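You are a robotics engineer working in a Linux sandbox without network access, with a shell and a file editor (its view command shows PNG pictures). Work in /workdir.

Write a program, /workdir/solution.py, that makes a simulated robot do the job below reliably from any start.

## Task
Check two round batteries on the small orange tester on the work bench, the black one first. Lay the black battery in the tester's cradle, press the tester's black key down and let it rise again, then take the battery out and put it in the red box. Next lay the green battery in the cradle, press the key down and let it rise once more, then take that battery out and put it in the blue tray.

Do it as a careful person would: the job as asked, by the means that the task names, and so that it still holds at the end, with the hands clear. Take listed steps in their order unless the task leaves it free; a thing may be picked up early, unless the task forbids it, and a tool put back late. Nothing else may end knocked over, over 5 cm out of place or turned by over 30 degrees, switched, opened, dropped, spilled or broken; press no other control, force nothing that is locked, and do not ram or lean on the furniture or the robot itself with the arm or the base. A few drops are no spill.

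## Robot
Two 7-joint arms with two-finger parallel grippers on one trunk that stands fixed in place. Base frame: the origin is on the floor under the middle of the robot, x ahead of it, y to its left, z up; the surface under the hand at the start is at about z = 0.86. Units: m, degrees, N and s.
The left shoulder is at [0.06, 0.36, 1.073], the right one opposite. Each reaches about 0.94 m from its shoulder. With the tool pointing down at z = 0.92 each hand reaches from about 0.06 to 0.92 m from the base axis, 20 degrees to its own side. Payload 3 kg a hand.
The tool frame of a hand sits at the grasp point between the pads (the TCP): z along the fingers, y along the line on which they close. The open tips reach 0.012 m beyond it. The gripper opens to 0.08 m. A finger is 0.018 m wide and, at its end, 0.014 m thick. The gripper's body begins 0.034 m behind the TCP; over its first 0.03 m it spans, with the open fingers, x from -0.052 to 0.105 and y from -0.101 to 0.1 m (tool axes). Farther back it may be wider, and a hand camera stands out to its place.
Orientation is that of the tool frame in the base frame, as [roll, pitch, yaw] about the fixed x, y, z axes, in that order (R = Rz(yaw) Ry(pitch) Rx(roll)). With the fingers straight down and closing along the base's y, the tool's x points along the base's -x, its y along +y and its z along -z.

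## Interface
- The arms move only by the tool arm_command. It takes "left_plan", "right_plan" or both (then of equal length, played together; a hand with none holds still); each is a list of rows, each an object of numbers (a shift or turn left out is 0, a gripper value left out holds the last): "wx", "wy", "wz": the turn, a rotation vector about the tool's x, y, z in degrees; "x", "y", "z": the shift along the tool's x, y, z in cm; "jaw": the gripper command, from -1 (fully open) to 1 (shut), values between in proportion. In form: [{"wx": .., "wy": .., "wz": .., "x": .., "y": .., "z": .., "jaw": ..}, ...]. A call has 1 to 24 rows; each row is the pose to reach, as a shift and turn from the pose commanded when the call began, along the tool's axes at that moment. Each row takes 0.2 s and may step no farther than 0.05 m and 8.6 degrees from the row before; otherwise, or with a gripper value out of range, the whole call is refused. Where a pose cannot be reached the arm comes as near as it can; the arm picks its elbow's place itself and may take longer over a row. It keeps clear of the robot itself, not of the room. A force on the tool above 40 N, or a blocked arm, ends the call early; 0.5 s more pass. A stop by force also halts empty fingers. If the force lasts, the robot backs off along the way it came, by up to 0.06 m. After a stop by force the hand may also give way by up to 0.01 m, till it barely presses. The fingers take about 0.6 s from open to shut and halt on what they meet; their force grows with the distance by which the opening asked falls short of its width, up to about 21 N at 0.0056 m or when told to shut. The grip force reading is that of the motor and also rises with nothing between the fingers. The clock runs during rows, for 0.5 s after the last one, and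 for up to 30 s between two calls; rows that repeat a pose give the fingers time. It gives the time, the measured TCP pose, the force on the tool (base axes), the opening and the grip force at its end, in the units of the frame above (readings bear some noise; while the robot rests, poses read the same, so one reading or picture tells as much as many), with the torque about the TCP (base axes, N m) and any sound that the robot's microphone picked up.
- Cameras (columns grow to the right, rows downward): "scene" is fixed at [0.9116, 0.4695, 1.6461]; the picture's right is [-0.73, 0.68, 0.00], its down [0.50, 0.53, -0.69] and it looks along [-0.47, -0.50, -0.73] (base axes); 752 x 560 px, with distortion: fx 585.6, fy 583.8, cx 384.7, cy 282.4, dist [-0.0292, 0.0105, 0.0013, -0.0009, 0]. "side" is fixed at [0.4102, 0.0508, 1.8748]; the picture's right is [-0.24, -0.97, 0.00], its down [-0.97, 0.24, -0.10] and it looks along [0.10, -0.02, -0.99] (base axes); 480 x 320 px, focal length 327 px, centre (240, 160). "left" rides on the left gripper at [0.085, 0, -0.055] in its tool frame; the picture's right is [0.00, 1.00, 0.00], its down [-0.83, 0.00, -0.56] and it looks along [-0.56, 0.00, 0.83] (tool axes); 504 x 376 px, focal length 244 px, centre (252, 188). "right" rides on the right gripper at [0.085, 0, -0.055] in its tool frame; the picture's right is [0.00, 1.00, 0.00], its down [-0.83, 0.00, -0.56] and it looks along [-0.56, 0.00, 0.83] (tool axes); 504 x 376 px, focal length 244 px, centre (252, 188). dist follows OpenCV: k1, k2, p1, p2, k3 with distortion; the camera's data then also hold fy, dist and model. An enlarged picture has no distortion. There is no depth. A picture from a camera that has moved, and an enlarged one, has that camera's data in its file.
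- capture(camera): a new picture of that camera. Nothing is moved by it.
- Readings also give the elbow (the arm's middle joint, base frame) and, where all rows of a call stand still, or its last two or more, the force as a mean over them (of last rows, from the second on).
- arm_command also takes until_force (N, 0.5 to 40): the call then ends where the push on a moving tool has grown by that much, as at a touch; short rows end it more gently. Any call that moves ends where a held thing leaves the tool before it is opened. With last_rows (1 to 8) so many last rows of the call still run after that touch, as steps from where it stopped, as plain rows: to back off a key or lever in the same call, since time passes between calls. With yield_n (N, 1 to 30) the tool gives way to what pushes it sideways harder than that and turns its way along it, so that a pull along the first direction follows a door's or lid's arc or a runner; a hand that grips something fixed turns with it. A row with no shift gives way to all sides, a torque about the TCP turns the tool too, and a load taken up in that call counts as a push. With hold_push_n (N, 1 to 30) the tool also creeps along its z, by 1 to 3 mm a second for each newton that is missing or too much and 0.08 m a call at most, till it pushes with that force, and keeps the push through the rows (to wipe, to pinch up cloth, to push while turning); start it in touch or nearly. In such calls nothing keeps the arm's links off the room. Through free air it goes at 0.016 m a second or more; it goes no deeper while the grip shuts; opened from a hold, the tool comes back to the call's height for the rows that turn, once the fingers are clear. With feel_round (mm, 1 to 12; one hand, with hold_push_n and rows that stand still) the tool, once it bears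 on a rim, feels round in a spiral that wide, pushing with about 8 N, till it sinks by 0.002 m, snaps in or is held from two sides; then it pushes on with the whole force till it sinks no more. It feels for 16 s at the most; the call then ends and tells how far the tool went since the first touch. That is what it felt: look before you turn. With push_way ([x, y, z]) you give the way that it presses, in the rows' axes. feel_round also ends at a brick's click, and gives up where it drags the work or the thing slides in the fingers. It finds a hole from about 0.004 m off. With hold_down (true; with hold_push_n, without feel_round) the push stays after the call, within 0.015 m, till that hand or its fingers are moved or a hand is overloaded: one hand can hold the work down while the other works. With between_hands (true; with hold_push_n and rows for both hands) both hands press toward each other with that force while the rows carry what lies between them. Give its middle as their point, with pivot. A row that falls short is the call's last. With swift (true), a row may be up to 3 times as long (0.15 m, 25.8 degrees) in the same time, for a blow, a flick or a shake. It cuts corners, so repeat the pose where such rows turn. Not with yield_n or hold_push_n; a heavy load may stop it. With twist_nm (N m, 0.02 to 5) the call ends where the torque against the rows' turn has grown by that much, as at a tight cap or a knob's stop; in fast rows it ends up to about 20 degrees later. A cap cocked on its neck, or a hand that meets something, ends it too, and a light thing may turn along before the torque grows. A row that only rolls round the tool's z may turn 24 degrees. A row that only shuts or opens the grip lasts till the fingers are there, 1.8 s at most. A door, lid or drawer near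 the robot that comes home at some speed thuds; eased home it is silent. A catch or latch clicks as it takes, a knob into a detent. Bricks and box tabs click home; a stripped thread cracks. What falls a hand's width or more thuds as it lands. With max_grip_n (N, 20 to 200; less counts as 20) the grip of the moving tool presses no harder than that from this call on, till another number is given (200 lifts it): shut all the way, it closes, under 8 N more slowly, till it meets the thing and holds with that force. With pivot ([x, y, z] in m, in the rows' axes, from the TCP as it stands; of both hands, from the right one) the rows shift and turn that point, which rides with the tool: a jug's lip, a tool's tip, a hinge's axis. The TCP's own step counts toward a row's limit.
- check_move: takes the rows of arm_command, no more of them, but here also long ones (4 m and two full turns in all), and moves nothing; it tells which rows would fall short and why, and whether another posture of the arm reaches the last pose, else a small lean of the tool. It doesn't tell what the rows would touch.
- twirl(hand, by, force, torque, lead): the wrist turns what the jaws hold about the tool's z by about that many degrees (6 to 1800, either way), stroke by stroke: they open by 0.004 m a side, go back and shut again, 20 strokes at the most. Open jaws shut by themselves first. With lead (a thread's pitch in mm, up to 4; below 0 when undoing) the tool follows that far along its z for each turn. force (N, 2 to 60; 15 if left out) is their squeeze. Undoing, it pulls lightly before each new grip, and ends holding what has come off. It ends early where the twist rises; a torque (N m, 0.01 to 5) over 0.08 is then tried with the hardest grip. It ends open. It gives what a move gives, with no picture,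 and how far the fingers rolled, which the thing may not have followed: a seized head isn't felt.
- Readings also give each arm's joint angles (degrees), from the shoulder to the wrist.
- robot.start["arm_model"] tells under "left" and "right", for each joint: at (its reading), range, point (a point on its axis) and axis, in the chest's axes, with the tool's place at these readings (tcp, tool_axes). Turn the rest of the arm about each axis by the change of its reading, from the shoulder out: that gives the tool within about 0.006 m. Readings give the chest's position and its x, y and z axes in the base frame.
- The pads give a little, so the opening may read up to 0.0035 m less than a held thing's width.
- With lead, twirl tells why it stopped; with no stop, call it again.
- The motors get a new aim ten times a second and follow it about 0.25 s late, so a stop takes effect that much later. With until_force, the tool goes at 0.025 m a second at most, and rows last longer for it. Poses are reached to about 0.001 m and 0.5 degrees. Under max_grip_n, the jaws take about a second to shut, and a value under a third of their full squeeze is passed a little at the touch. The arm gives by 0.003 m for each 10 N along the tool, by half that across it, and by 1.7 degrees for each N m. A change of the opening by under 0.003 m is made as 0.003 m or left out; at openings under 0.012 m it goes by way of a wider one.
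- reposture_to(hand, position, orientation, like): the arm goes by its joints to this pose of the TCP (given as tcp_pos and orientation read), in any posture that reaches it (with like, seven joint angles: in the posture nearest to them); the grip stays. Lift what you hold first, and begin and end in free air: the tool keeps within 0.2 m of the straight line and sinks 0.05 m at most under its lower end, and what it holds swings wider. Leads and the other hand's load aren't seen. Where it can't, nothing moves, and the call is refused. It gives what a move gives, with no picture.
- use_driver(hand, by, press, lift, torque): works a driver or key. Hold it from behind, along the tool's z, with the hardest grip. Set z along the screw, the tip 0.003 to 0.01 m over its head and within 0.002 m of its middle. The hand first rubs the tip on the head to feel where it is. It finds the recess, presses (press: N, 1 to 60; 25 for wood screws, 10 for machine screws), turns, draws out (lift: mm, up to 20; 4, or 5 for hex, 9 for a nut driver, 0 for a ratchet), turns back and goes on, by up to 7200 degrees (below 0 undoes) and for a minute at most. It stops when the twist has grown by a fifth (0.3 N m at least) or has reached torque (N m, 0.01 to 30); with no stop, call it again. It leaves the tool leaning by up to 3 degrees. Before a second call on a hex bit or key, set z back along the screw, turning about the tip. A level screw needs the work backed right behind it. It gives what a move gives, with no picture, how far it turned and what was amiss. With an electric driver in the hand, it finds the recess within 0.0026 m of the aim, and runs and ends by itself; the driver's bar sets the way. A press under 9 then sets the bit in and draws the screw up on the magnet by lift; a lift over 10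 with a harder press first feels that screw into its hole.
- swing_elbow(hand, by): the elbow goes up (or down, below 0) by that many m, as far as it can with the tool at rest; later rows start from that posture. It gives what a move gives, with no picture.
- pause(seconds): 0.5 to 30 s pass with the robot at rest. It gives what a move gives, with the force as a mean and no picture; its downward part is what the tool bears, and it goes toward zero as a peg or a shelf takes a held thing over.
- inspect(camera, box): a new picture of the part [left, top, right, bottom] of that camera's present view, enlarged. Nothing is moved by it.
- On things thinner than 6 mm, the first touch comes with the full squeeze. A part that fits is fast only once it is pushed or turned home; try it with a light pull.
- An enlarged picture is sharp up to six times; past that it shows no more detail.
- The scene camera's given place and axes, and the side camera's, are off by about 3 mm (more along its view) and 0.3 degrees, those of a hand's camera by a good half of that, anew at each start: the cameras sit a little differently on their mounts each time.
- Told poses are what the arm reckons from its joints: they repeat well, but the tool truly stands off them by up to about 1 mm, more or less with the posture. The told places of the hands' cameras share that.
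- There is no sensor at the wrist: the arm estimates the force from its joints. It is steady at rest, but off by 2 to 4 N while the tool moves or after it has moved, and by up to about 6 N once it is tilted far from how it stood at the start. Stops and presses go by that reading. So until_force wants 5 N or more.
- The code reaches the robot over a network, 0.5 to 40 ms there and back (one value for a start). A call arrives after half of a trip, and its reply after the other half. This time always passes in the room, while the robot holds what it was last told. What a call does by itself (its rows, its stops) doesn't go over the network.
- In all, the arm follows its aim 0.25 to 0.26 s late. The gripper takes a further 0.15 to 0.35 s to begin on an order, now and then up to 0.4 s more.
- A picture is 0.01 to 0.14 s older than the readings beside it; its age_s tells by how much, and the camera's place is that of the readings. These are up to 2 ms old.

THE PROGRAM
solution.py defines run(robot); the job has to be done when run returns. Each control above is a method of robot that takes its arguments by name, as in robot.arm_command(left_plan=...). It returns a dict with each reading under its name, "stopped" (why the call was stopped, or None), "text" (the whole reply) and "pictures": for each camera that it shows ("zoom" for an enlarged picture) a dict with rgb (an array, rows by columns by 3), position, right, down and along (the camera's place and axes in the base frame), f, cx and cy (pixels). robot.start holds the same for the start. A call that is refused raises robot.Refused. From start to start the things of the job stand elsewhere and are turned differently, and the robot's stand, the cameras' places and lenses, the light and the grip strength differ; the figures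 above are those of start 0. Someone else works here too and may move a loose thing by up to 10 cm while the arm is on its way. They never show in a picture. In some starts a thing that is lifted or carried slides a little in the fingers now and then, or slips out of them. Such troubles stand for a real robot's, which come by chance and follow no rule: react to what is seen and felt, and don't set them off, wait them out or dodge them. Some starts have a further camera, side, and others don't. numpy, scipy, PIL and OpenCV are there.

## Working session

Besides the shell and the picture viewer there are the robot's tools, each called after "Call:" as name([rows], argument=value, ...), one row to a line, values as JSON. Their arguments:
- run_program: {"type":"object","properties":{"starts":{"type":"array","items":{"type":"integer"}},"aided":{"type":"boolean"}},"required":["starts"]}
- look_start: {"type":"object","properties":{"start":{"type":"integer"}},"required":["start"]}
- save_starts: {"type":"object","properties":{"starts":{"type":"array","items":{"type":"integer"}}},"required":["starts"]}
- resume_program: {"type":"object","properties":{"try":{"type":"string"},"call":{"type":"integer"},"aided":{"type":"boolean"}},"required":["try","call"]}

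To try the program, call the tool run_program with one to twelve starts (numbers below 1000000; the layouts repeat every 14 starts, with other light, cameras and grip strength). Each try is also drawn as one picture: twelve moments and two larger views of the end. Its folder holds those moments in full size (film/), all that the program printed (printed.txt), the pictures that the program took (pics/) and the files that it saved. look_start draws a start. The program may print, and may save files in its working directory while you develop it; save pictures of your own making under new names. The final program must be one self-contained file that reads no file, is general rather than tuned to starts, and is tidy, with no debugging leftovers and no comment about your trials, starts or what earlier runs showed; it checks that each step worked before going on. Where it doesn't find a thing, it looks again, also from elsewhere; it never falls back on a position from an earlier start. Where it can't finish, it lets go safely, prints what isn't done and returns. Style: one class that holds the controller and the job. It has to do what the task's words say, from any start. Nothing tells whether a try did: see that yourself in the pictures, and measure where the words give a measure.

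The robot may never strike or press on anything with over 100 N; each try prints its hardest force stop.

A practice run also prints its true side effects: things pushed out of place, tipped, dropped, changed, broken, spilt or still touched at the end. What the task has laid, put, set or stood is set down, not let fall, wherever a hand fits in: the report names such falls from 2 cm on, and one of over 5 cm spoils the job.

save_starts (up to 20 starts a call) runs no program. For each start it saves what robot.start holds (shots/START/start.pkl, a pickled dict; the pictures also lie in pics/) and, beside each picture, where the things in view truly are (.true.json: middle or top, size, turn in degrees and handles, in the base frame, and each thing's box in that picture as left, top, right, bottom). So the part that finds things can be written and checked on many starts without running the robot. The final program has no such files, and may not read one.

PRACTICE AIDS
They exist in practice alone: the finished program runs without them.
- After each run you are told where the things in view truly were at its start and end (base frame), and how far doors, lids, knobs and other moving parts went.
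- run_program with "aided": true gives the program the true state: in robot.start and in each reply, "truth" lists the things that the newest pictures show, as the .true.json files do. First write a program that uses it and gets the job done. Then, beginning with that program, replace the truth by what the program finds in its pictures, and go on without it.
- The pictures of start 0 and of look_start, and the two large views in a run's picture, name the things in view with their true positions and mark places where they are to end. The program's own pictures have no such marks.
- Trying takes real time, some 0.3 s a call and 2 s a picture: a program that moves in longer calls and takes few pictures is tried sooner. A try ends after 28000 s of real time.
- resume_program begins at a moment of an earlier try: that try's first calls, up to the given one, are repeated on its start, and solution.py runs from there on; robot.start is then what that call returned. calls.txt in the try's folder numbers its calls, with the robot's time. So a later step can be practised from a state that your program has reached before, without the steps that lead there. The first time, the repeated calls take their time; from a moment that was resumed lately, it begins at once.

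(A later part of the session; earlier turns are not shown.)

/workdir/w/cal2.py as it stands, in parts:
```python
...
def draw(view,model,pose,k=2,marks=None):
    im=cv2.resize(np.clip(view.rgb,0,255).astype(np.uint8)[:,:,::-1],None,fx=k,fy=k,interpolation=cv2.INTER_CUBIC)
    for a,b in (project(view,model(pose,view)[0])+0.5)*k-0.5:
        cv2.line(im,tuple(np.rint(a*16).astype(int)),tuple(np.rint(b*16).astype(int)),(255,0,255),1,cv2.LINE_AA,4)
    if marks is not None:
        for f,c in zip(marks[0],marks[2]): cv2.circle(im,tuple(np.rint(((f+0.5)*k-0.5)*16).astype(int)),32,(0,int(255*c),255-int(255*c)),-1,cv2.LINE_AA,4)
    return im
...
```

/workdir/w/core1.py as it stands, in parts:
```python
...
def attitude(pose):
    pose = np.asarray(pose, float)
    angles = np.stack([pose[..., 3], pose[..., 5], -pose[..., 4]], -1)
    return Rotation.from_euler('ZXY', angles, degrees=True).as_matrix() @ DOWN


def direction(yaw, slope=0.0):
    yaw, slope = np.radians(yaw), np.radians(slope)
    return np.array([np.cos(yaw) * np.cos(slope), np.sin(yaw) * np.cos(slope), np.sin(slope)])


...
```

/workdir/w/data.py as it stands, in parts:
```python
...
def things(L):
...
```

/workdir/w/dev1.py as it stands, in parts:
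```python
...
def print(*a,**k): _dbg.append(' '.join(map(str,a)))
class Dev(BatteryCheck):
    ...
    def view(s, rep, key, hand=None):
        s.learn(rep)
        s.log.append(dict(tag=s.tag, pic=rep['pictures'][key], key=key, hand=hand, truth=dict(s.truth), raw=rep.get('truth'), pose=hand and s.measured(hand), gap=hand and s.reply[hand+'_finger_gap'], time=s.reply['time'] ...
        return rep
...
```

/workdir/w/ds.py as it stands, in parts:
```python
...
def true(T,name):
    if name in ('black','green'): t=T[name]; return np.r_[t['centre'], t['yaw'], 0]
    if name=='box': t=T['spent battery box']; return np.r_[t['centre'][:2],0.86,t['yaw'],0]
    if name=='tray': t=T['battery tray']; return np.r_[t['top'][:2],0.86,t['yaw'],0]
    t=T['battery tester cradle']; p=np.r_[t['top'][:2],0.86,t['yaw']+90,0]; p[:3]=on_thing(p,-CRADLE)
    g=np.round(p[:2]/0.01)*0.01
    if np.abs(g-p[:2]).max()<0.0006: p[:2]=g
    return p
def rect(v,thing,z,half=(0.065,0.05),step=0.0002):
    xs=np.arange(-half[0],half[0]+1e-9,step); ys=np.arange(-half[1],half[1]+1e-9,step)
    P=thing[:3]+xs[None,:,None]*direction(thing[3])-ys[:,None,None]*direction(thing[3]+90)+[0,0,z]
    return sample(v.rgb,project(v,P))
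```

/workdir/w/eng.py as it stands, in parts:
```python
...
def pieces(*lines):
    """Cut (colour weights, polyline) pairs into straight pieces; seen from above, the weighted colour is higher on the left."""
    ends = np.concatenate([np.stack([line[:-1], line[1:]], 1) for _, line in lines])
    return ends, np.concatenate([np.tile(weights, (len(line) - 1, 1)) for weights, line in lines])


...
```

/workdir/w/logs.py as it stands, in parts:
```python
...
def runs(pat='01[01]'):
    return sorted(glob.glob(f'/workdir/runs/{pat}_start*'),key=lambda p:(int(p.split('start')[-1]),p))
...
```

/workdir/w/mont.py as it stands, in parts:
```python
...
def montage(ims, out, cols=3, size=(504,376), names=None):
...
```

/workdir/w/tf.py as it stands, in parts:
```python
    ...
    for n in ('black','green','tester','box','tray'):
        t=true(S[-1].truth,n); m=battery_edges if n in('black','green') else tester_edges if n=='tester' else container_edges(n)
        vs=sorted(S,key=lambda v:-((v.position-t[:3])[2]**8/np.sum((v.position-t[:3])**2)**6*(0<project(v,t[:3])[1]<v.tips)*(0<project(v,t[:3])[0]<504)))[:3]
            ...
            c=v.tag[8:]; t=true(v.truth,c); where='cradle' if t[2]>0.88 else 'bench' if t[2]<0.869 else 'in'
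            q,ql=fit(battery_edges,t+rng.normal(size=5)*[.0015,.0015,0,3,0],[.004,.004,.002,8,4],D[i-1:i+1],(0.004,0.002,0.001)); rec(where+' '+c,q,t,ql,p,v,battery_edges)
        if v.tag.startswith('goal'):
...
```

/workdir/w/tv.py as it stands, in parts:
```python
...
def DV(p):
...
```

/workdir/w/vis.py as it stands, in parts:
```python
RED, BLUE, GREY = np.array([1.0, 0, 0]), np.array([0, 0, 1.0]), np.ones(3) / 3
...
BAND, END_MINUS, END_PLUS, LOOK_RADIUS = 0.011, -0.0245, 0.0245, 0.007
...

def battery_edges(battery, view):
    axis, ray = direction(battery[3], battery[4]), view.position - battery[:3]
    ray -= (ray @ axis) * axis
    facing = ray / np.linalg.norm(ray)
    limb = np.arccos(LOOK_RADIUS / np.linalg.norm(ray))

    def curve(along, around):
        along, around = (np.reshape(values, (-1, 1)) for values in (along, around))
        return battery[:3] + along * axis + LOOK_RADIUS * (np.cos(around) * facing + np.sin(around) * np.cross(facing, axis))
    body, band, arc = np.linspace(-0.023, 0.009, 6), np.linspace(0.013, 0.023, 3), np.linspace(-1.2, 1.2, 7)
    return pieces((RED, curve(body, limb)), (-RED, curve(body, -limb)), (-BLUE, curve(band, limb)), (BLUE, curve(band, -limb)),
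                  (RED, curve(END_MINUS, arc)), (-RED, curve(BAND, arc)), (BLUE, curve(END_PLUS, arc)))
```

View /workdir/w/a.png

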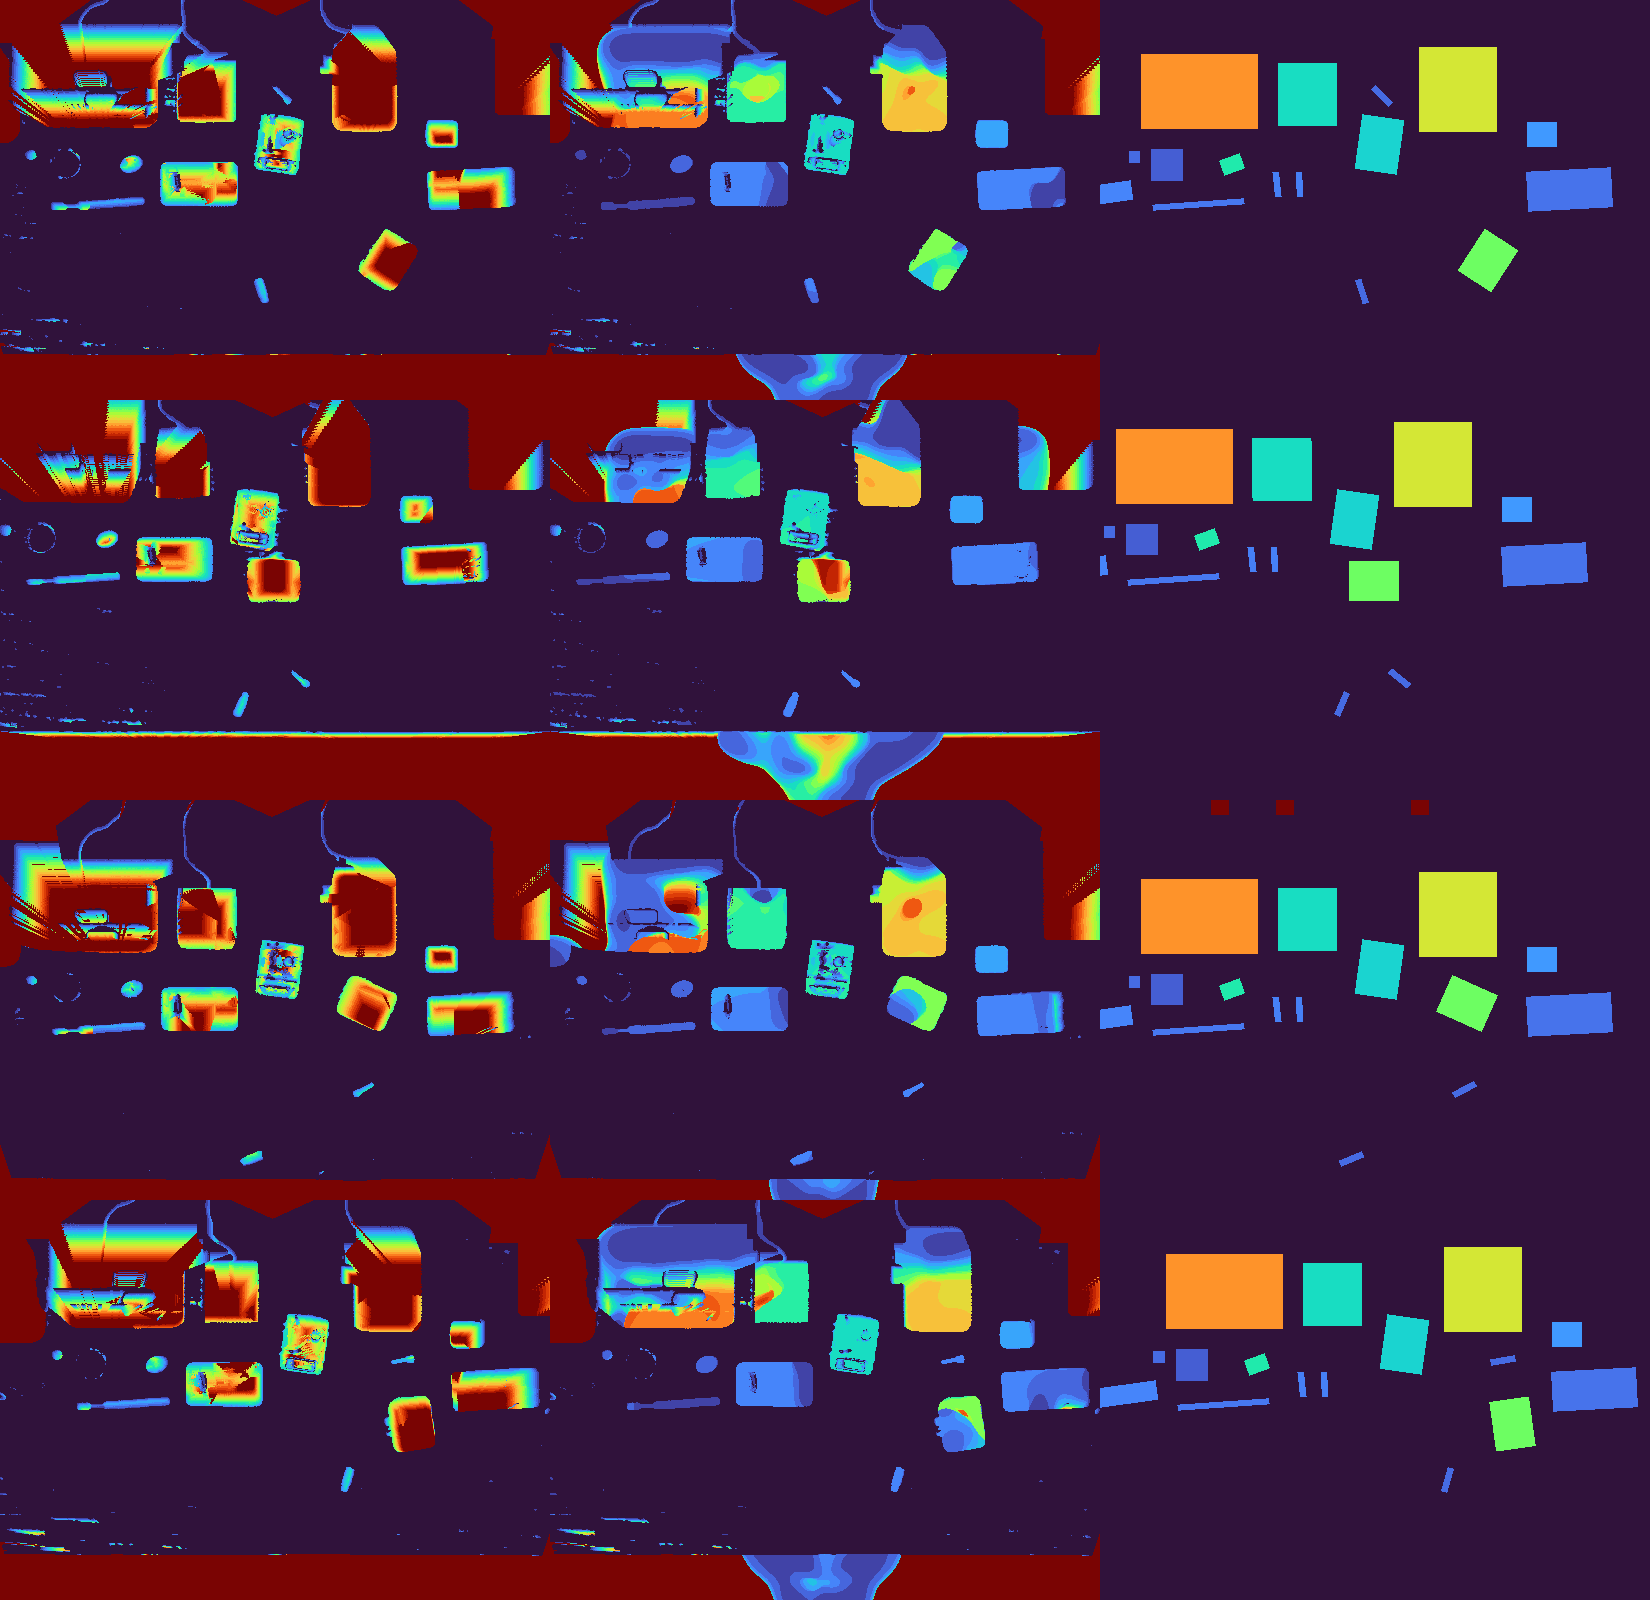

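```bash
cd /workdir/w; cat > ih.py <<'E'
from tv import *
R={}; pics={}
for p in runs():
    D=DV(p)
    for v in D:
        k=v.tag.split('_')[0]
        if k not in ('gripped','held','low'): continue
        c=v.tag.split('_')[1]; t=v.truth[c]; F=attitude(v.pose); h=v.held
        tv=SimpleNamespace(position=F.T@(v.position-v.pose[:3]),axes=F.T@v.axes,f=v.f,centre=v.centre,rgb=v.rgb)
        tc=F.T@(np.array(t['centre'])-v.pose[:3])
        if k=='gripped': h0=(h['centre'],h['axis'],h['gap'])
        ax=h0[1]; start=np.r_[h0[0],np.degrees(np.arctan2(ax[1],ax[0])),np.degrees(np.arcsin(ax[2]))]
        if h0[2]<0.05: start[1]=0; start[3]=180*(ax[0]<0)
        q,ql=fit(battery_edges,start,[.003,.001,.003,2,8],[tv],(0.004,0.002,0.001))
        slope=np.degrees(np.arcsin((F@direction(q[3],q[4]))[2]))
        key=k+' '+c+(' end' if h0[2]>0.05 else '')
        R.setdefault(key,[]).append(np.r_[1e3*(q[:3]-tc),abs(slope)-t['tilt'],ql,1e3*(start[:3]-tc)]); pics.setdefault(key,[]).append((p.split('_')[-1],tv,q,fit.last[0][-1]))
np.set_printoptions(precision=2,suppress=True,linewidth=200)
for k,a in sorted(R.items()):
    a=np.array(a); print(f'{k:18s}',len(a),'mean',a.mean(0)[:4],'sd',a.std(0)[:4],'max',abs(a).max(0)[:4],'q',np.percentile(a[:,4],[0,10,50]),'prior max',abs(a).max(0)[5:])
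ims=[];names=[]
for k in ('held black','held green','low black'):
    a=np.array(R[k]); o=np.argsort(-np.linalg.norm(a[:,:3],axis=1))[:4]
    ims+=[draw(pics[k][i][1],battery_edges,pics[k][i][2],2,pics[k][i][3]) for i in o]; names+=[pics[k][i][0]+str(a[i][:5].round(1)) for i in o]
montage(ims,'a.png',cols=4,size=(500,375),names=names)
E
python ih.py
```

```text
gripped black      41 mean [-1.37 -0.06  1.49  0.76] sd [2.2  0.49 1.49 0.85] max [8.77 1.56 4.71 4.24] q [0.64 0.71 0.84] prior max [1.27 1.38 1.7 ]
gripped black end  1 mean [-0.36  0.18  0.93  1.11] sd [0. 0. 0. 0.] max [0.36 0.18 0.93 1.11] q [0.77 0.77 0.77] prior max [0.79 0.02 0.38]
gripped green      37 mean [-0.8  -0.15  1.21  1.07] sd [2.15 0.36 1.48 1.64] max [6.78 0.86 4.37 7.51] q [0.41 0.67 0.83] prior max [1.75 0.91 4.6 ]
held black         40 mean [-1.05  0.02  0.92  0.23] sd [1.21 0.37 0.93 0.39] max [3.25 0.83 2.57 1.13] q [0.48 0.77 0.88] prior max [0.  0.9 0. ]
held black end     1 mean [-0.01  0.2   0.05 -5.82] sd [0. 0. 0. 0.] max [0.01 0.2  0.05 5.82] q [0.95 0.95 0.95] prior max [0. 0. 0.]
held green         42 mean [-0.94 -0.06  1.01 -0.21] sd [1.22 0.46 0.9  1.18] max [4.62 1.42 3.59 3.85] q [0.69 0.74 0.88] prior max [1.6  1.42 1.52]
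low black          40 mean [-1.17 -0.1   0.81  0.69] sd [1.4  0.39 0.96 0.52] max [4.22 0.91 2.77 1.71] q [0.4  0.47 0.68] prior max [1.02 0.88 1.01]
low black end      1 mean [-0.64  0.08  0.22 -5.  ] sd [0. 0. 0. 0.] max [0.64 0.08 0.22 5.  ] q [0.87 0.87 0.87] prior max [0.85 0.07 0.1 ]
low green          36 mean [-0.99 -0.12  0.98  0.03] sd [1.38 0.46 0.97 1.49] max [4.36 1.53 2.74 7.22] q [0.56 0.67 0.81] prior max [0.87 1.33 0.93]
```

View /workdir/w/a.png

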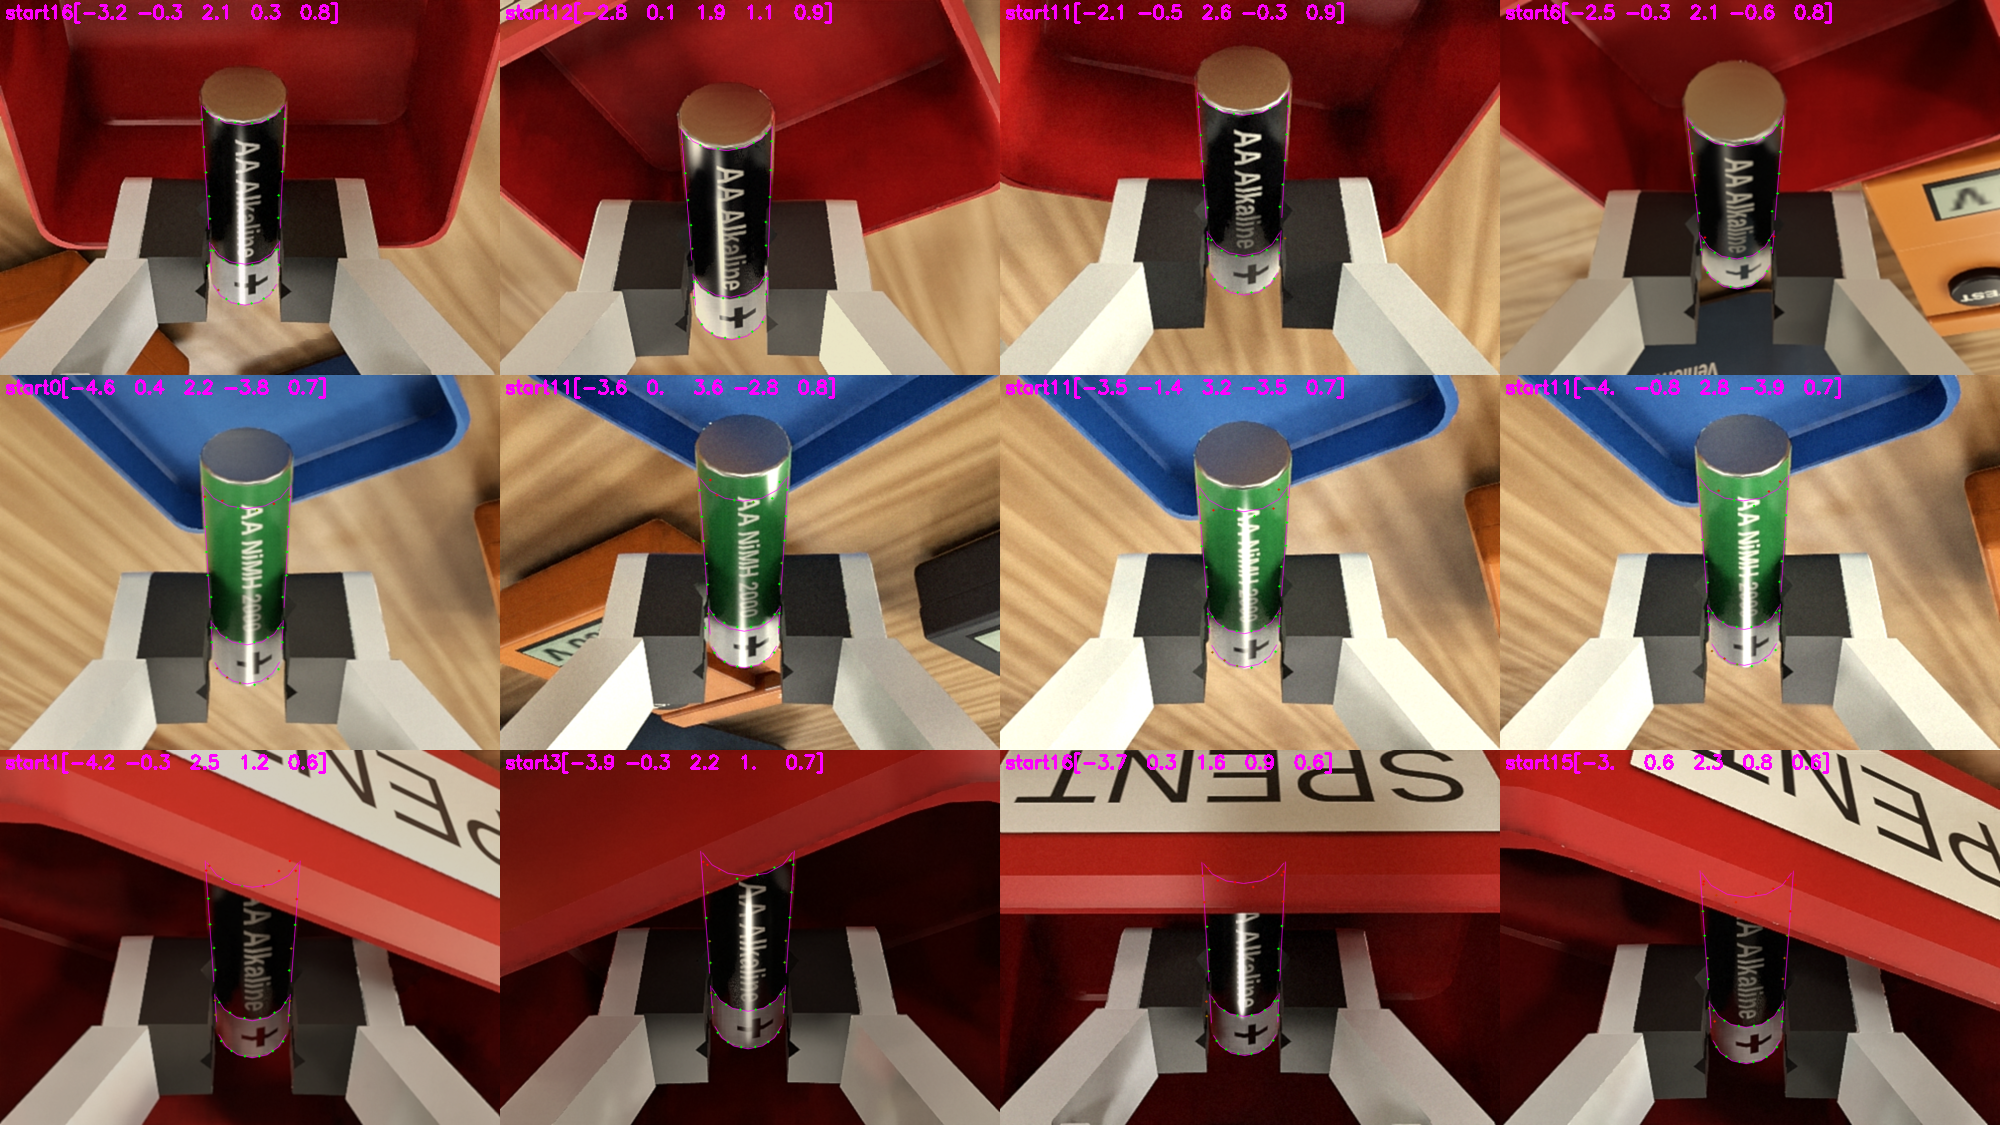

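```bash
cd /workdir; for s in 010_start0 010_start3 011_start9 011_start14; do echo == $s; grep -E "^   (gripped|lifted|held|low|down)" runs/$s/dbg.txt | sed -E 's/pose \[[^,]*,[^,]*,([^,]*),([^,]*),([^,]*),[^]]*\]/z\1 sp\2 p\3/; s/F \[.*\]//' | cut -c1-170; done
```

```text
== 010_start0
   gripped black left z 0.8742 sp -86.1003 p 0.2 in hand mm [ 0.2 -0.1  7.2] plan [0.  0.  7.3] yaw 0 tilt 0 gap 0.0125  t 48.9
   lifted black left z 0.9041 sp -86.1003 p 0.2 in hand mm [0.1 0.1 8.1] plan [0.  0.  7.3] yaw 0 tilt 0 gap 0.0125  t 50.0
   held black left z 0.9346 sp -8.0 p -0.0 in hand mm [-0.7 -0.2  7.6] plan [0.  0.  7.3] yaw 0 tilt 0 gap 0.0125  t 53.9
   low black left z 0.9091 sp -8.0 p -0.0 in hand mm [0.3 0.6 8.1] plan [-0.7 -0.2  7.6] yaw 0 tilt 0 gap 0.0125  t 56.9
   down black left z 0.9005 sp -8.0 p -0.0 in hand mm [-0.8  0.7  7.5] plan [-0.7 -0.2  7.6] yaw 0 tilt 0 gap 0.0125  t 59.0
   gripped black left z 0.9003 sp -8.0 p 0.0 in hand mm [-0.9  0.3 11.3] plan [ 0.  0. 11.] yaw 0 tilt 0 gap 0.0125  t 84.8
   lifted black left z 0.9277 sp -8.0 p 0.0 in hand mm [-0.2  0.1 11.7] plan [ 0.  0. 11.] yaw 0 tilt 0 gap 0.0125  t 85.9
   held black left z 0.9344 sp -40.9 p 0.2 in hand mm [-0.7  0.5 11.4] plan [ 0.  0. 11.] yaw 0 tilt 0 gap 0.0125  t 89.3
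   low black left z 0.89 sp -40.9 p 0.2 in hand mm [-0.2 -0.  12. ] plan [-0.7  0.5 11.4] yaw 0 tilt 0 gap 0.0125  t 96.0
   down black left z 0.882 sp -40.9 p 0.2 in hand mm [-0.1  0.1 12. ] plan [-0.7  0.5 11.4] yaw 0 tilt 0 gap 0.0125  t 98.1
   gripped green left z 0.8742 sp 4.0 p -0.0 in hand mm [-0.   0.1  7.2] plan [0.  0.  7.3] yaw 0 tilt 0 gap 0.0125  t 120.1
   lifted green left z 0.9042 sp 4.0 p -0.0 in hand mm [-0.   0.2  9.2] plan [0.  0.  7.3] yaw 0 tilt 0 gap 0.0125  t 121.2
   held green left z 0.9348 sp -8.0 p 0.2 in hand mm [ 0.3  0.3 11.8] plan [0.  0.  7.3] yaw 0 tilt 0 gap 0.0125  t 124.8
   low green left z 0.9095 sp -8.0 p 0.2 in hand mm [-0.3  0.4 11.5] plan [ 0.3  0.3 11.8] yaw 0 tilt 0 gap 0.0125  t 127.8
   down green left z 0.9012 sp -8.0 p 0.2 in hand mm [-0.4  0.3 11.2] plan [ 0.3  0.3 11.8] yaw 0 tilt 0 gap 0.0125  t 129.9
   gripped green left z 0.9009 sp -8.0 p 3.9 in hand mm [ 3.6  0.  11.7] plan [ 3.   0.  11.4] yaw 0 tilt 0 gap 0.0125  t 164.0
   lifted green left z 0.9285 sp -8.0 p 3.9 in hand mm [ 3.2  0.3 12.3] plan [ 3.   0.  11.4] yaw 0 tilt 0 gap 0.0125  t 165.1
   held green left z 0.933 sp -119.7433 p 8.3001 in hand mm [ 4.3 -0.4 14.5] plan [ 3.   0.  11.4] yaw 0 tilt 10 gap 0.0125  t 169.9
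   low green left z 0.8938 sp -120.0859 p 8.1 in hand mm [ 3.5  0.2 15.5] plan [ 4.3 -0.4 14.5] yaw 0 tilt 12 gap 0.0121  t 173.1
   down green left z 0.8872 sp -120.0722 p 8.0 in hand mm [ 3.8 -0.3 14.8] plan [ 4.3 -0.4 14.5] yaw 0 tilt 7 gap 0.0125  t 175.3
== 010_start3
   gripped black right z 0.8744 sp 78.914 p 4.0 in hand mm [ 2.6 -1.   7.2] plan [3.1 0.  7.7] yaw 0 tilt 0 gap 0.0125  t 49.0
   lifted black right z 0.9051 sp 78.914 p 4.0 in hand mm [ 2.4 -0.9  7.9] plan [3.1 0.  7.7] yaw 0 tilt 0 gap 0.0125  t 50.1
   held black right z 0.9367 sp -8.0 p 5.9 in hand mm [ 2.1 -0.5  7.5] plan [3.1 0.  7.7] yaw 0 tilt 2 gap 0.0125  t 54.0
   low black right z 0.9103 sp -8.0 p 6.0 in hand mm [2.5 0.4 8.1] plan [ 2.1 -0.5  7.5] yaw 0 tilt 2 gap 0.0125  t 58.1
   down black right z 0.9017 sp -8.0 p 5.9 in hand mm [2.6 0.1 7.5] plan [ 2.1 -0.5  7.5] yaw 0 tilt 2 gap 0.0125  t 60.2
   gripped black left z 0.9013 sp -8.0073 p 4.2 in hand mm [ 3.7  0.8 12.1] plan [ 3.   0.  11.4] yaw 0 tilt 0 gap 0.0122  t 94.5
   lifted black left z 0.9288 sp -7.9 p 4.1 in hand mm [ 3.7  0.  12.6] plan [ 3.   0.  11.4] yaw 0 tilt 0 gap 0.0122  t 95.7
   held black left z 0.935 sp -39.107 p 4.0 in hand mm [ 3.6  0.  12.8] plan [ 3.   0.  11.4] yaw 0 tilt 0 gap 0.0122  t 99.2
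   low black left z 0.892 sp -39.107 p 4.0 in hand mm [ 3.6  0.3 12.8] plan [ 3.6  0.  12.8] yaw 0 tilt 0 gap 0.0122  t 103.6
   down black left z 0.8835 sp -39.107 p 4.0 in hand mm [ 3.1  0.1 12.3] plan [ 3.6  0.  12.8] yaw 0 tilt 0 gap 0.0122  t 105.7
   gripped green left z 0.8747 sp 36.7864 p 3.9 in hand mm [3.5 0.6 7.5] plan [3.1 0.  7.7] yaw 0 tilt 0 gap 0.0125  t 125.2
   lifted green left z 0.9053 sp 36.7932 p 3.9 in hand mm [3.  0.1 8.1] plan [3.1 0.  7.7] yaw 0 tilt 0 gap 0.0125  t 126.3
   held green left z 0.9355 sp -8.0136 p 3.9 in hand mm [ 3.  -0.1  9.3] plan [3.1 0.  7.7] yaw 0 tilt 1 gap 0.0125  t 129.1
   low green left z 0.9092 sp -7.9136 p 3.9 in hand mm [3.3 0.5 9. ] plan [ 3.  -0.1  9.3] yaw 0 tilt 1 gap 0.0125  t 134.2
   down green left z 0.9014 sp -7.9136 p 3.9 in hand mm [3.6 0.4 9.2] plan [ 3.  -0.1  9.3] yaw 0 tilt 1 gap 0.0125  t 136.3
   gripped green left z 0.9015 sp -8.0 p 7.9 in hand mm [ 5.7  0.3 11.8] plan [ 6.   0.  11.4] yaw 0 tilt 0 gap 0.0122  t 169.0
   lifted green left z 0.9296 sp -8.0 p 7.9 in hand mm [ 5.6  0.1 11.9] plan [ 6.   0.  11.4] yaw 0 tilt 0 gap 0.0122  t 170.1
   held green left z 0.934 sp -44.779 p 12.1 in hand mm [ 6.3 -0.1 12. ] plan [ 6.   0.  11.4] yaw 0 tilt 4 gap 0.0122  t 172.6
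   low green left z 0.8931 sp -45.0722 p 8.0 in hand mm [ 6.2 -0.3 11.3] plan [ 6.3 -0.1 12. ] yaw 0 tilt 0 gap 0.0122  t 175.8
   down green left z 0.8848 sp -45.0722 p 8.0 in hand mm [ 6.7  0.1 12. ] plan [ 6.3 -0.1 12. ] yaw 0 tilt 0 gap 0.0122  t 178.0
== 011_start9
   gripped black right z 0.8741 sp 46.9 p 0.0 in hand mm [0.1 0.3 7.1] plan [0.  0.  7.3] yaw 0 tilt 0 gap 0.0125  t 51.8
   lifted black right z 0.9042 sp 46.8 p 0.0 in hand mm [-0.2  0.1  7.2] plan [0.  0.  7.3] yaw 0 tilt 0 gap 0.0125  t 52.9
   held black right z 0.9345 sp -8.2 p 0.2 in hand mm [0.  0.1 8.5] plan [0.  0.  7.3] yaw 0 tilt 0 gap 0.0125  t 56.3
   low black right z 0.9089 sp -8.2 p 0.2 in hand mm [0.2 0.5 8.9] plan [0.  0.1 8.5] yaw 0 tilt 0 gap 0.0125  t 61.5
   down black right z 0.9003 sp -8.2 p 0.2 in hand mm [0.9 0.3 8.3] plan [0.  0.1 8.5] yaw 0 tilt 0 gap 0.0125  t 63.7
   gripped black left z 0.8996 sp -7.9 p 0.0 in hand mm [-0.7 -0.1 10.6] plan [ 0.  0. 11.] yaw 0 tilt 0 gap 0.0122  t 99.2
   gripped black left z 0.8997 sp -7.9 p 0.0 in hand mm [-0.6 -0.6 10.7] plan [ 0.  0. 11.] yaw 0 tilt 0 gap 0.0122  t 155.9
   lifted black left z 0.928 sp -7.9002 p -0.1 in hand mm [-0.8 -0.1 11. ] plan [ 0.  0. 11.] yaw 0 tilt 0 gap 0.0122  t 157.1
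   held black left z 0.9352 sp -28.8 p -0.0 in hand mm [-0.5 -0.9 11.2] plan [ 0.  0. 11.] yaw 0 tilt 0 gap 0.0122  t 159.5
   low black left z 0.89 sp -28.7998 p 0.1 in hand mm [-0.9 -0.4 11. ] plan [-0.5 -0.9 11.2] yaw 0 tilt 0 gap 0.0122  t 165.0
   down black left z 0.8816 sp -28.8 p -0.0 in hand mm [-0.6  0.4 10.6] plan [-0.5 -0.9 11.2] yaw 0 tilt 0 gap 0.0122  t 167.1
   gripped green right z 0.8731 sp 47.0997 p 0.1 in hand mm [0.4 0.6 6.1] plan [0.  0.  7.3] yaw 0 tilt 0 gap 0.0125  t 199.2
   lifted green right z 0.9031 sp 47.1 p -0.0 in hand mm [0.2 0.7 6.1] plan [0.  0.  7.3] yaw 0 tilt 0 gap 0.0125  t 200.3
   held green right z 0.9343 sp -7.8007 p 0.2 in hand mm [0.7 0.4 7.3] plan [0.  0.  7.3] yaw 0 tilt 0 gap 0.0125  t 203.7
   low green right z 0.9086 sp -7.8007 p 0.2 in hand mm [0.7 0.4 7.6] plan [0.7 0.4 7.3] yaw 0 tilt 0 gap 0.0125  t 207.8
   down green right z 0.9007 sp -7.8007 p 0.2 in hand mm [0.7 0.1 7.7] plan [0.7 0.4 7.3] yaw 0 tilt 0 gap 0.0125  t 209.9
   gripped green right z 0.901 sp -7.7 p -3.6 in hand mm [-3.5  0.8 11.8] plan [-3.  -0.  11.4] yaw 0 tilt 1 gap 0.0122  t 248.2
   lifted green right z 0.9279 sp -7.6935 p -3.7 in hand mm [-2.7  0.8 11.8] plan [-3.  -0.  11.4] yaw 0 tilt 1 gap 0.0122  t 249.4
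   held green right z 0.9321 sp 60.0412 p -7.9001 in hand mm [-4.3  0.5 11.6] plan [-3.  -0.  11.4] yaw 0 tilt 5 gap 0.0122  t 252.9
   low green right z 0.8919 sp 60.0838 p -12.1003 in hand mm [-4.   1.3 12.3] plan [-4.3  0.5 11.6] yaw 0 tilt 9 gap 0.0122  t 258.3
   down green right z 0.8859 sp 60.0825 p -11.9003 in hand mm [-4.2  0.5 12.3] plan [-4.3  0.5 11.6] yaw 0 tilt 8 gap 0.0122  t 260.4
== 011_start14
   gripped black left z 0.874 sp -86.1 p 0.0 in hand mm [0.4 0.2 7. ] plan [0.  0.  7.3] yaw 0 tilt 0 gap 0.0126  t 47.2
   lifted black left z 0.9037 sp -86.1 p 0.0 in hand mm [0.4 0.5 7.7] plan [0.  0.  7.3] yaw 0 tilt 0 gap 0.0126  t 48.4
   held black left z 0.9349 sp -8.2 p 0.3 in hand mm [-0.1  0.8  6.9] plan [0.  0.  7.3] yaw 0 tilt 0 gap 0.0126  t 52.1
   low black left z 0.9094 sp -8.2 p 0.3 in hand mm [-0.4  0.9  7.4] plan [-0.1  0.8  6.9] yaw 0 tilt 0 gap 0.0126  t 55.2
   down black left z 0.901 sp -8.2 p 0.3 in hand mm [-0.4  0.9  7. ] plan [-0.1  0.8  6.9] yaw 0 tilt 0 gap 0.0126  t 57.4
   gripped black left z 0.8998 sp -8.2 p -0.0 in hand mm [ 0.3  0.7 10.8] plan [ 0.  0. 11.] yaw 0 tilt 0 gap 0.0123  t 87.4
   lifted black left z 0.9277 sp -8.2 p -0.0 in hand mm [-0.3  0.9 10.7] plan [ 0.  0. 11.] yaw 0 tilt 0 gap 0.0123  t 88.6
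   held black left z 0.9346 sp -41.1 p 0.2 in hand mm [ 0.2  0.5 10.6] plan [ 0.  0. 11.] yaw 0 tilt 0 gap 0.0123  t 92.0
   low black left z 0.8891 sp -41.1 p 0.2 in hand mm [ 0.1  0.9 11.1] plan [ 0.2  0.5 10.6] yaw 0 tilt 0 gap 0.0123  t 99.6
   down black left z 0.8817 sp -41.1 p 0.2 in hand mm [-0.5  0.5 10.7] plan [ 0.2  0.5 10.6] yaw 0 tilt 0 gap 0.0123  t 101.7
   gripped green left z 0.8742 sp 4.1003 p -0.1 in hand mm [-0.1  0.   7.2] plan [0.  0.  7.3] yaw 1 tilt 0 gap 0.0126  t 121.3
   lifted green left z 0.9039 sp 4.2003 p -0.1 in hand mm [-0.2  0.1  7.9] plan [0.  0.  7.3] yaw 1 tilt 0 gap 0.0126  t 122.4
   held green left z 0.9352 sp -8.2 p 0.1 in hand mm [-0.3  0.4  7.2] plan [0.  0.  7.3] yaw 0 tilt 1 gap 0.0126  t 126.0
   low green left z 0.9093 sp -8.2 p 0.1 in hand mm [-0.5  0.5  7.3] plan [-0.3  0.4  7.2] yaw 0 tilt 1 gap 0.0126  t 129.0
   down green left z 0.9006 sp -8.2 p 0.1 in hand mm [-0.4  0.5  7.6] plan [-0.3  0.4  7.2] yaw 0 tilt 1 gap 0.0126  t 131.2
   gripped green left z 0.9005 sp -8.0932 p 3.9 in hand mm [ 2.7  0.9 11.3] plan [ 3.   0.  11.4] yaw 0 tilt 0 gap 0.0123  t 163.4
   lifted green left z 0.9281 sp -8.0932 p 3.9 in hand mm [ 2.6  0.4 12. ] plan [ 3.   0.  11.4] yaw 0 tilt 0 gap 0.0123  t 164.6
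   held green left z 0.9331 sp -119.8 p 8.2 in hand mm [ 4.  -0.  11.7] plan [ 3.   0.  11.4] yaw 0 tilt 4 gap 0.0123  t 169.3
   low green left z 0.8912 sp -119.8 p 8.2 in hand mm [ 3.8  0.2 11.8] plan [ 4.  -0.  11.7] yaw 0 tilt 4 gap 0.0123  t 172.6
   down green left z 0.8834 sp -119.8859 p 8.1 in hand mm [ 3.7 -0.2 12. ] plan [ 4.  -0.  11.7] yaw 0 tilt 4 gap 0.0123  t 174.7
```

```bash
cd /workdir/w; python - <<'E'
s=open('vis.py').read()
i=s.index('def battery_edges')
s=s[:i]+'''TINT={'black':np.array([0.8,0,0.2]),'green':np.array([0.5,-1,0.5])}
def battery_edges(colour):
  tint=TINT[colour]
  def edges(battery, view):
    axis, ray = direction(battery[3], battery[4]), view.position - battery[:3]
    ray -= (ray @ axis) * axis
    facing = ray / np.linalg.norm(ray)
    limb = np.arccos(LOOK_RADIUS / np.linalg.norm(ray))

    def curve(along, around):
        along, around = (np.reshape(values, (-1, 1)) for values in (along, around))
        return battery[:3] + along * axis + LOOK_RADIUS * (np.cos(around) * facing + np.sin(around) * np.cross(facing, axis))
    body, band, arc = np.linspace(-0.023, 0.009, 6), np.linspace(0.013, 0.023, 3), np.linspace(-1.2, 1.2, 7)
    return pieces((tint, curve(body, limb)), (-tint, curve(body, -limb)), (-BLUE, curve(band, limb)), (BLUE, curve(band, -limb)),
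                  (tint, curve(END_MINUS, arc)), (-tint, curve(BAND, arc)), (BLUE, curve(END_PLUS, arc)))
  return edges
import os
LOOK_RADIUS=float(os.environ.get('LR',0.0069))
'''
open('vis.py','w').write(s)
s=open('tf.py').read()
s=s.replace("m=battery_edges if","m=battery_edges(n) if").replace("fit(battery_edges,","fit(battery_edges(c),").replace("p,v,battery_edges)","p,v,battery_edges(c))")
open('tf.py','w').write(s)
s=open('ih.py').read()
s=s.replace("fit(battery_edges,start,[.003,","fit(battery_edges(c),start,[float(sys.argv[1]),").replace("battery_edges,pics","battery_edges(k.split()[1]),pics").replace("key=k+' '+c+(' end' if h0[2]>0.05 else '')","key=k+' '+c+(' end' if h0[2]>0.05 else ' T' if np.linalg.norm(v.pose[:2]-v.things['tester'][:2])<0.04 else '')").replace("('gripped','held','low')","('gripped','held')").replace("('held black','held green','low black')","('held black T','held green T','held green')")
open('ih.py','w').write(s)
E
python ih.py 0.003 | grep held & python tf.py | grep -E "black|green"; wait;  python ih.py 0.0003 | grep held
```

```text
held black         21 mean [-0.75  0.06  0.59  0.1 ] sd [1.27 0.38 0.95 0.4 ] max [2.86 0.83 2.11 0.75] q [0.55 0.76 0.88] prior max [0.  0.9 0. ]
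held black T       19 mean [ 0.51 -0.01 -0.32  0.36] sd [0.59 0.34 0.48 0.41] max [1.37 0.77 1.01 0.92] q [0.65 0.74 0.93] prior max [0.   0.83 0.  ]
held black end     1 mean [ 0.12  0.21 -0.13 -5.68] sd [0. 0. 0. 0.] max [0.12 0.21 0.13 5.68] q [0.88 0.88 0.88] prior max [0. 0. 0.]
held green         24 mean [ 0.58 -0.1  -0.02 -0.45] sd [0.92 0.5  0.58 1.31] max [2.39 1.42 1.13 4.14] q [0.51 0.65 0.78] prior max [1.6  1.42 1.52]
held green T       18 mean [ 1.03 -0.02 -0.48  0.29] sd [0.55 0.37 0.44 0.59] max [2.01 0.61 1.3  0.99] q [0.62 0.71 0.77] prior max [0.   0.62 0.  ]
bench black        25 mean [ 0.1   0.06 -0.54 -0.04 -0.57] sd [0.5  0.38 0.44 1.   0.57] max [1.17 1.34 1.42 4.2  1.66] q [0.51 0.89 0.97]
bench green        19 mean [-0.31 -0.11 -0.29 -0.06 -0.81] sd [0.32 0.43 0.39 0.33 0.2 ] max [0.89 1.22 0.94 0.79 1.22] q [0.92 0.94 0.98]
cradle black       39 mean [-0.36 -0.18 -0.28  0.04 -0.83] sd [0.78 0.53 0.91 1.39 0.73] max [2.03 1.44 1.85 5.8  2.56] q [0.49 0.67 0.88]
cradle green       36 mean [-0.37 -0.13 -0.35  0.06 -0.73] sd [0.63 0.36 0.57 0.33 0.38] max [1.56 1.09 1.47 0.79 1.71] q [0.95 0.96 1.  ]
in black           19 mean [ 0.15 -0.08 -0.9  -0.65 -0.86] sd [0.74 0.51 0.59 1.59 1.11] max [1.44 1.17 1.96 7.08 4.25] q [0.39 0.61 0.85]
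in green           18 mean [-0.36 -0.18 -0.18 -0.01 -0.77] sd [0.6  0.32 0.51 0.21 0.23] max [1.65 0.8  1.35 0.4  1.22] q [0.95 0.95 0.99]
survey black       19 mean [-0.17 -0.03 -0.15 -0.   -0.  ] sd [0.54 0.59 0.76 0.85 0.  ] max [1.07 1.16 1.63 2.15 0.  ] q [0.51 0.7  0.91]
survey green       19 mean [-0.32 -0.13 -0.26  0.17 -0.  ] sd [0.6  0.6  0.79 0.45 0.  ] max [2.52 1.34 2.45 1.11 0.  ] q [0.33 0.53 0.92]
held black         21 mean [-0.06  0.05  0.06  0.25] sd [0.06 0.38 0.38 0.53] max [0.14 0.82 0.9  1.1 ] q [0.53 0.76 0.86] prior max [0.  0.9 0. ]
held black T       19 mean [ 0.07 -0.01 -0.04  0.22] sd [0.07 0.33 0.47 0.27] max [0.18 0.77 0.96 0.75] q [0.64 0.74 0.94] prior max [0.   0.83 0.  ]
held black end     1 mean [ 0.07  0.21 -0.1  -5.74] sd [0. 0. 0. 0.] max [0.07 0.21 0.1  5.74] q [0.85 0.85 0.85] prior max [0. 0. 0.]
held green         24 mean [ 0.1  -0.1   0.34 -0.28] sd [0.38 0.51 0.44 0.66] max [1.67 1.46 1.16 2.33] q [0.56 0.73 0.78] prior max [1.6  1.42 1.52]
held green T       18 mean [ 0.12 -0.02  0.13  0.11] sd [0.06 0.37 0.6  0.46] max [0.22 0.59 1.5  0.85] q [0.62 0.72 0.77] prior max [0.   0.62 0.  ]
```

```bash
cd /workdir/w; cat > o.py <<'E'
from tv import *
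ims=[];names=[]
for p in [runs()[i] for i in (0,1,6,9)]:
    D=DV(p)
    for v in D:
        if v.tag.startswith('key'):
            t=true(v.truth,'tester'); ims.append(np.clip(np.nan_to_num(rect(v,t,0.03,half=(0.06,0.045),step=0.0003)),0,255).astype(np.uint8)[:,:,::-1]); names.append(v.tag)
montage(ims,'b.png',cols=4,size=(400,300),names=names)
E
python o.py; grep -h -E "key|heard" ../runs/011_start1[0-3]/dbg.txt
```

```text
   heard click 80.4
   key 0.008 0.003 [-1.9, 1.6, 7.5] click
   heard click 166.2
   key 0.008 0.003 [-2.0, 2.2, 7.6] click
   heard click 86.3
   key 0.008 0.0029 [-2.7, -1.4, 8.8] click
   heard click 172.9
   key 0.008 0.0039 [0.0, 0.3, 6.9] click
   heard click 100.2
   key 0.008 0.0028 [-3.5, -2.8, 8.1] click
   heard click 174.3
   key 0.008 0.0027 [-3.0, -3.0, 8.7] click
   heard click 86.2
   key 0.008 0.0032 [-1.4, 0.6, 10.7] click
   heard click 161.8
   key 0.008 0.003 [-1.0, -2.3, 9.4] click
```

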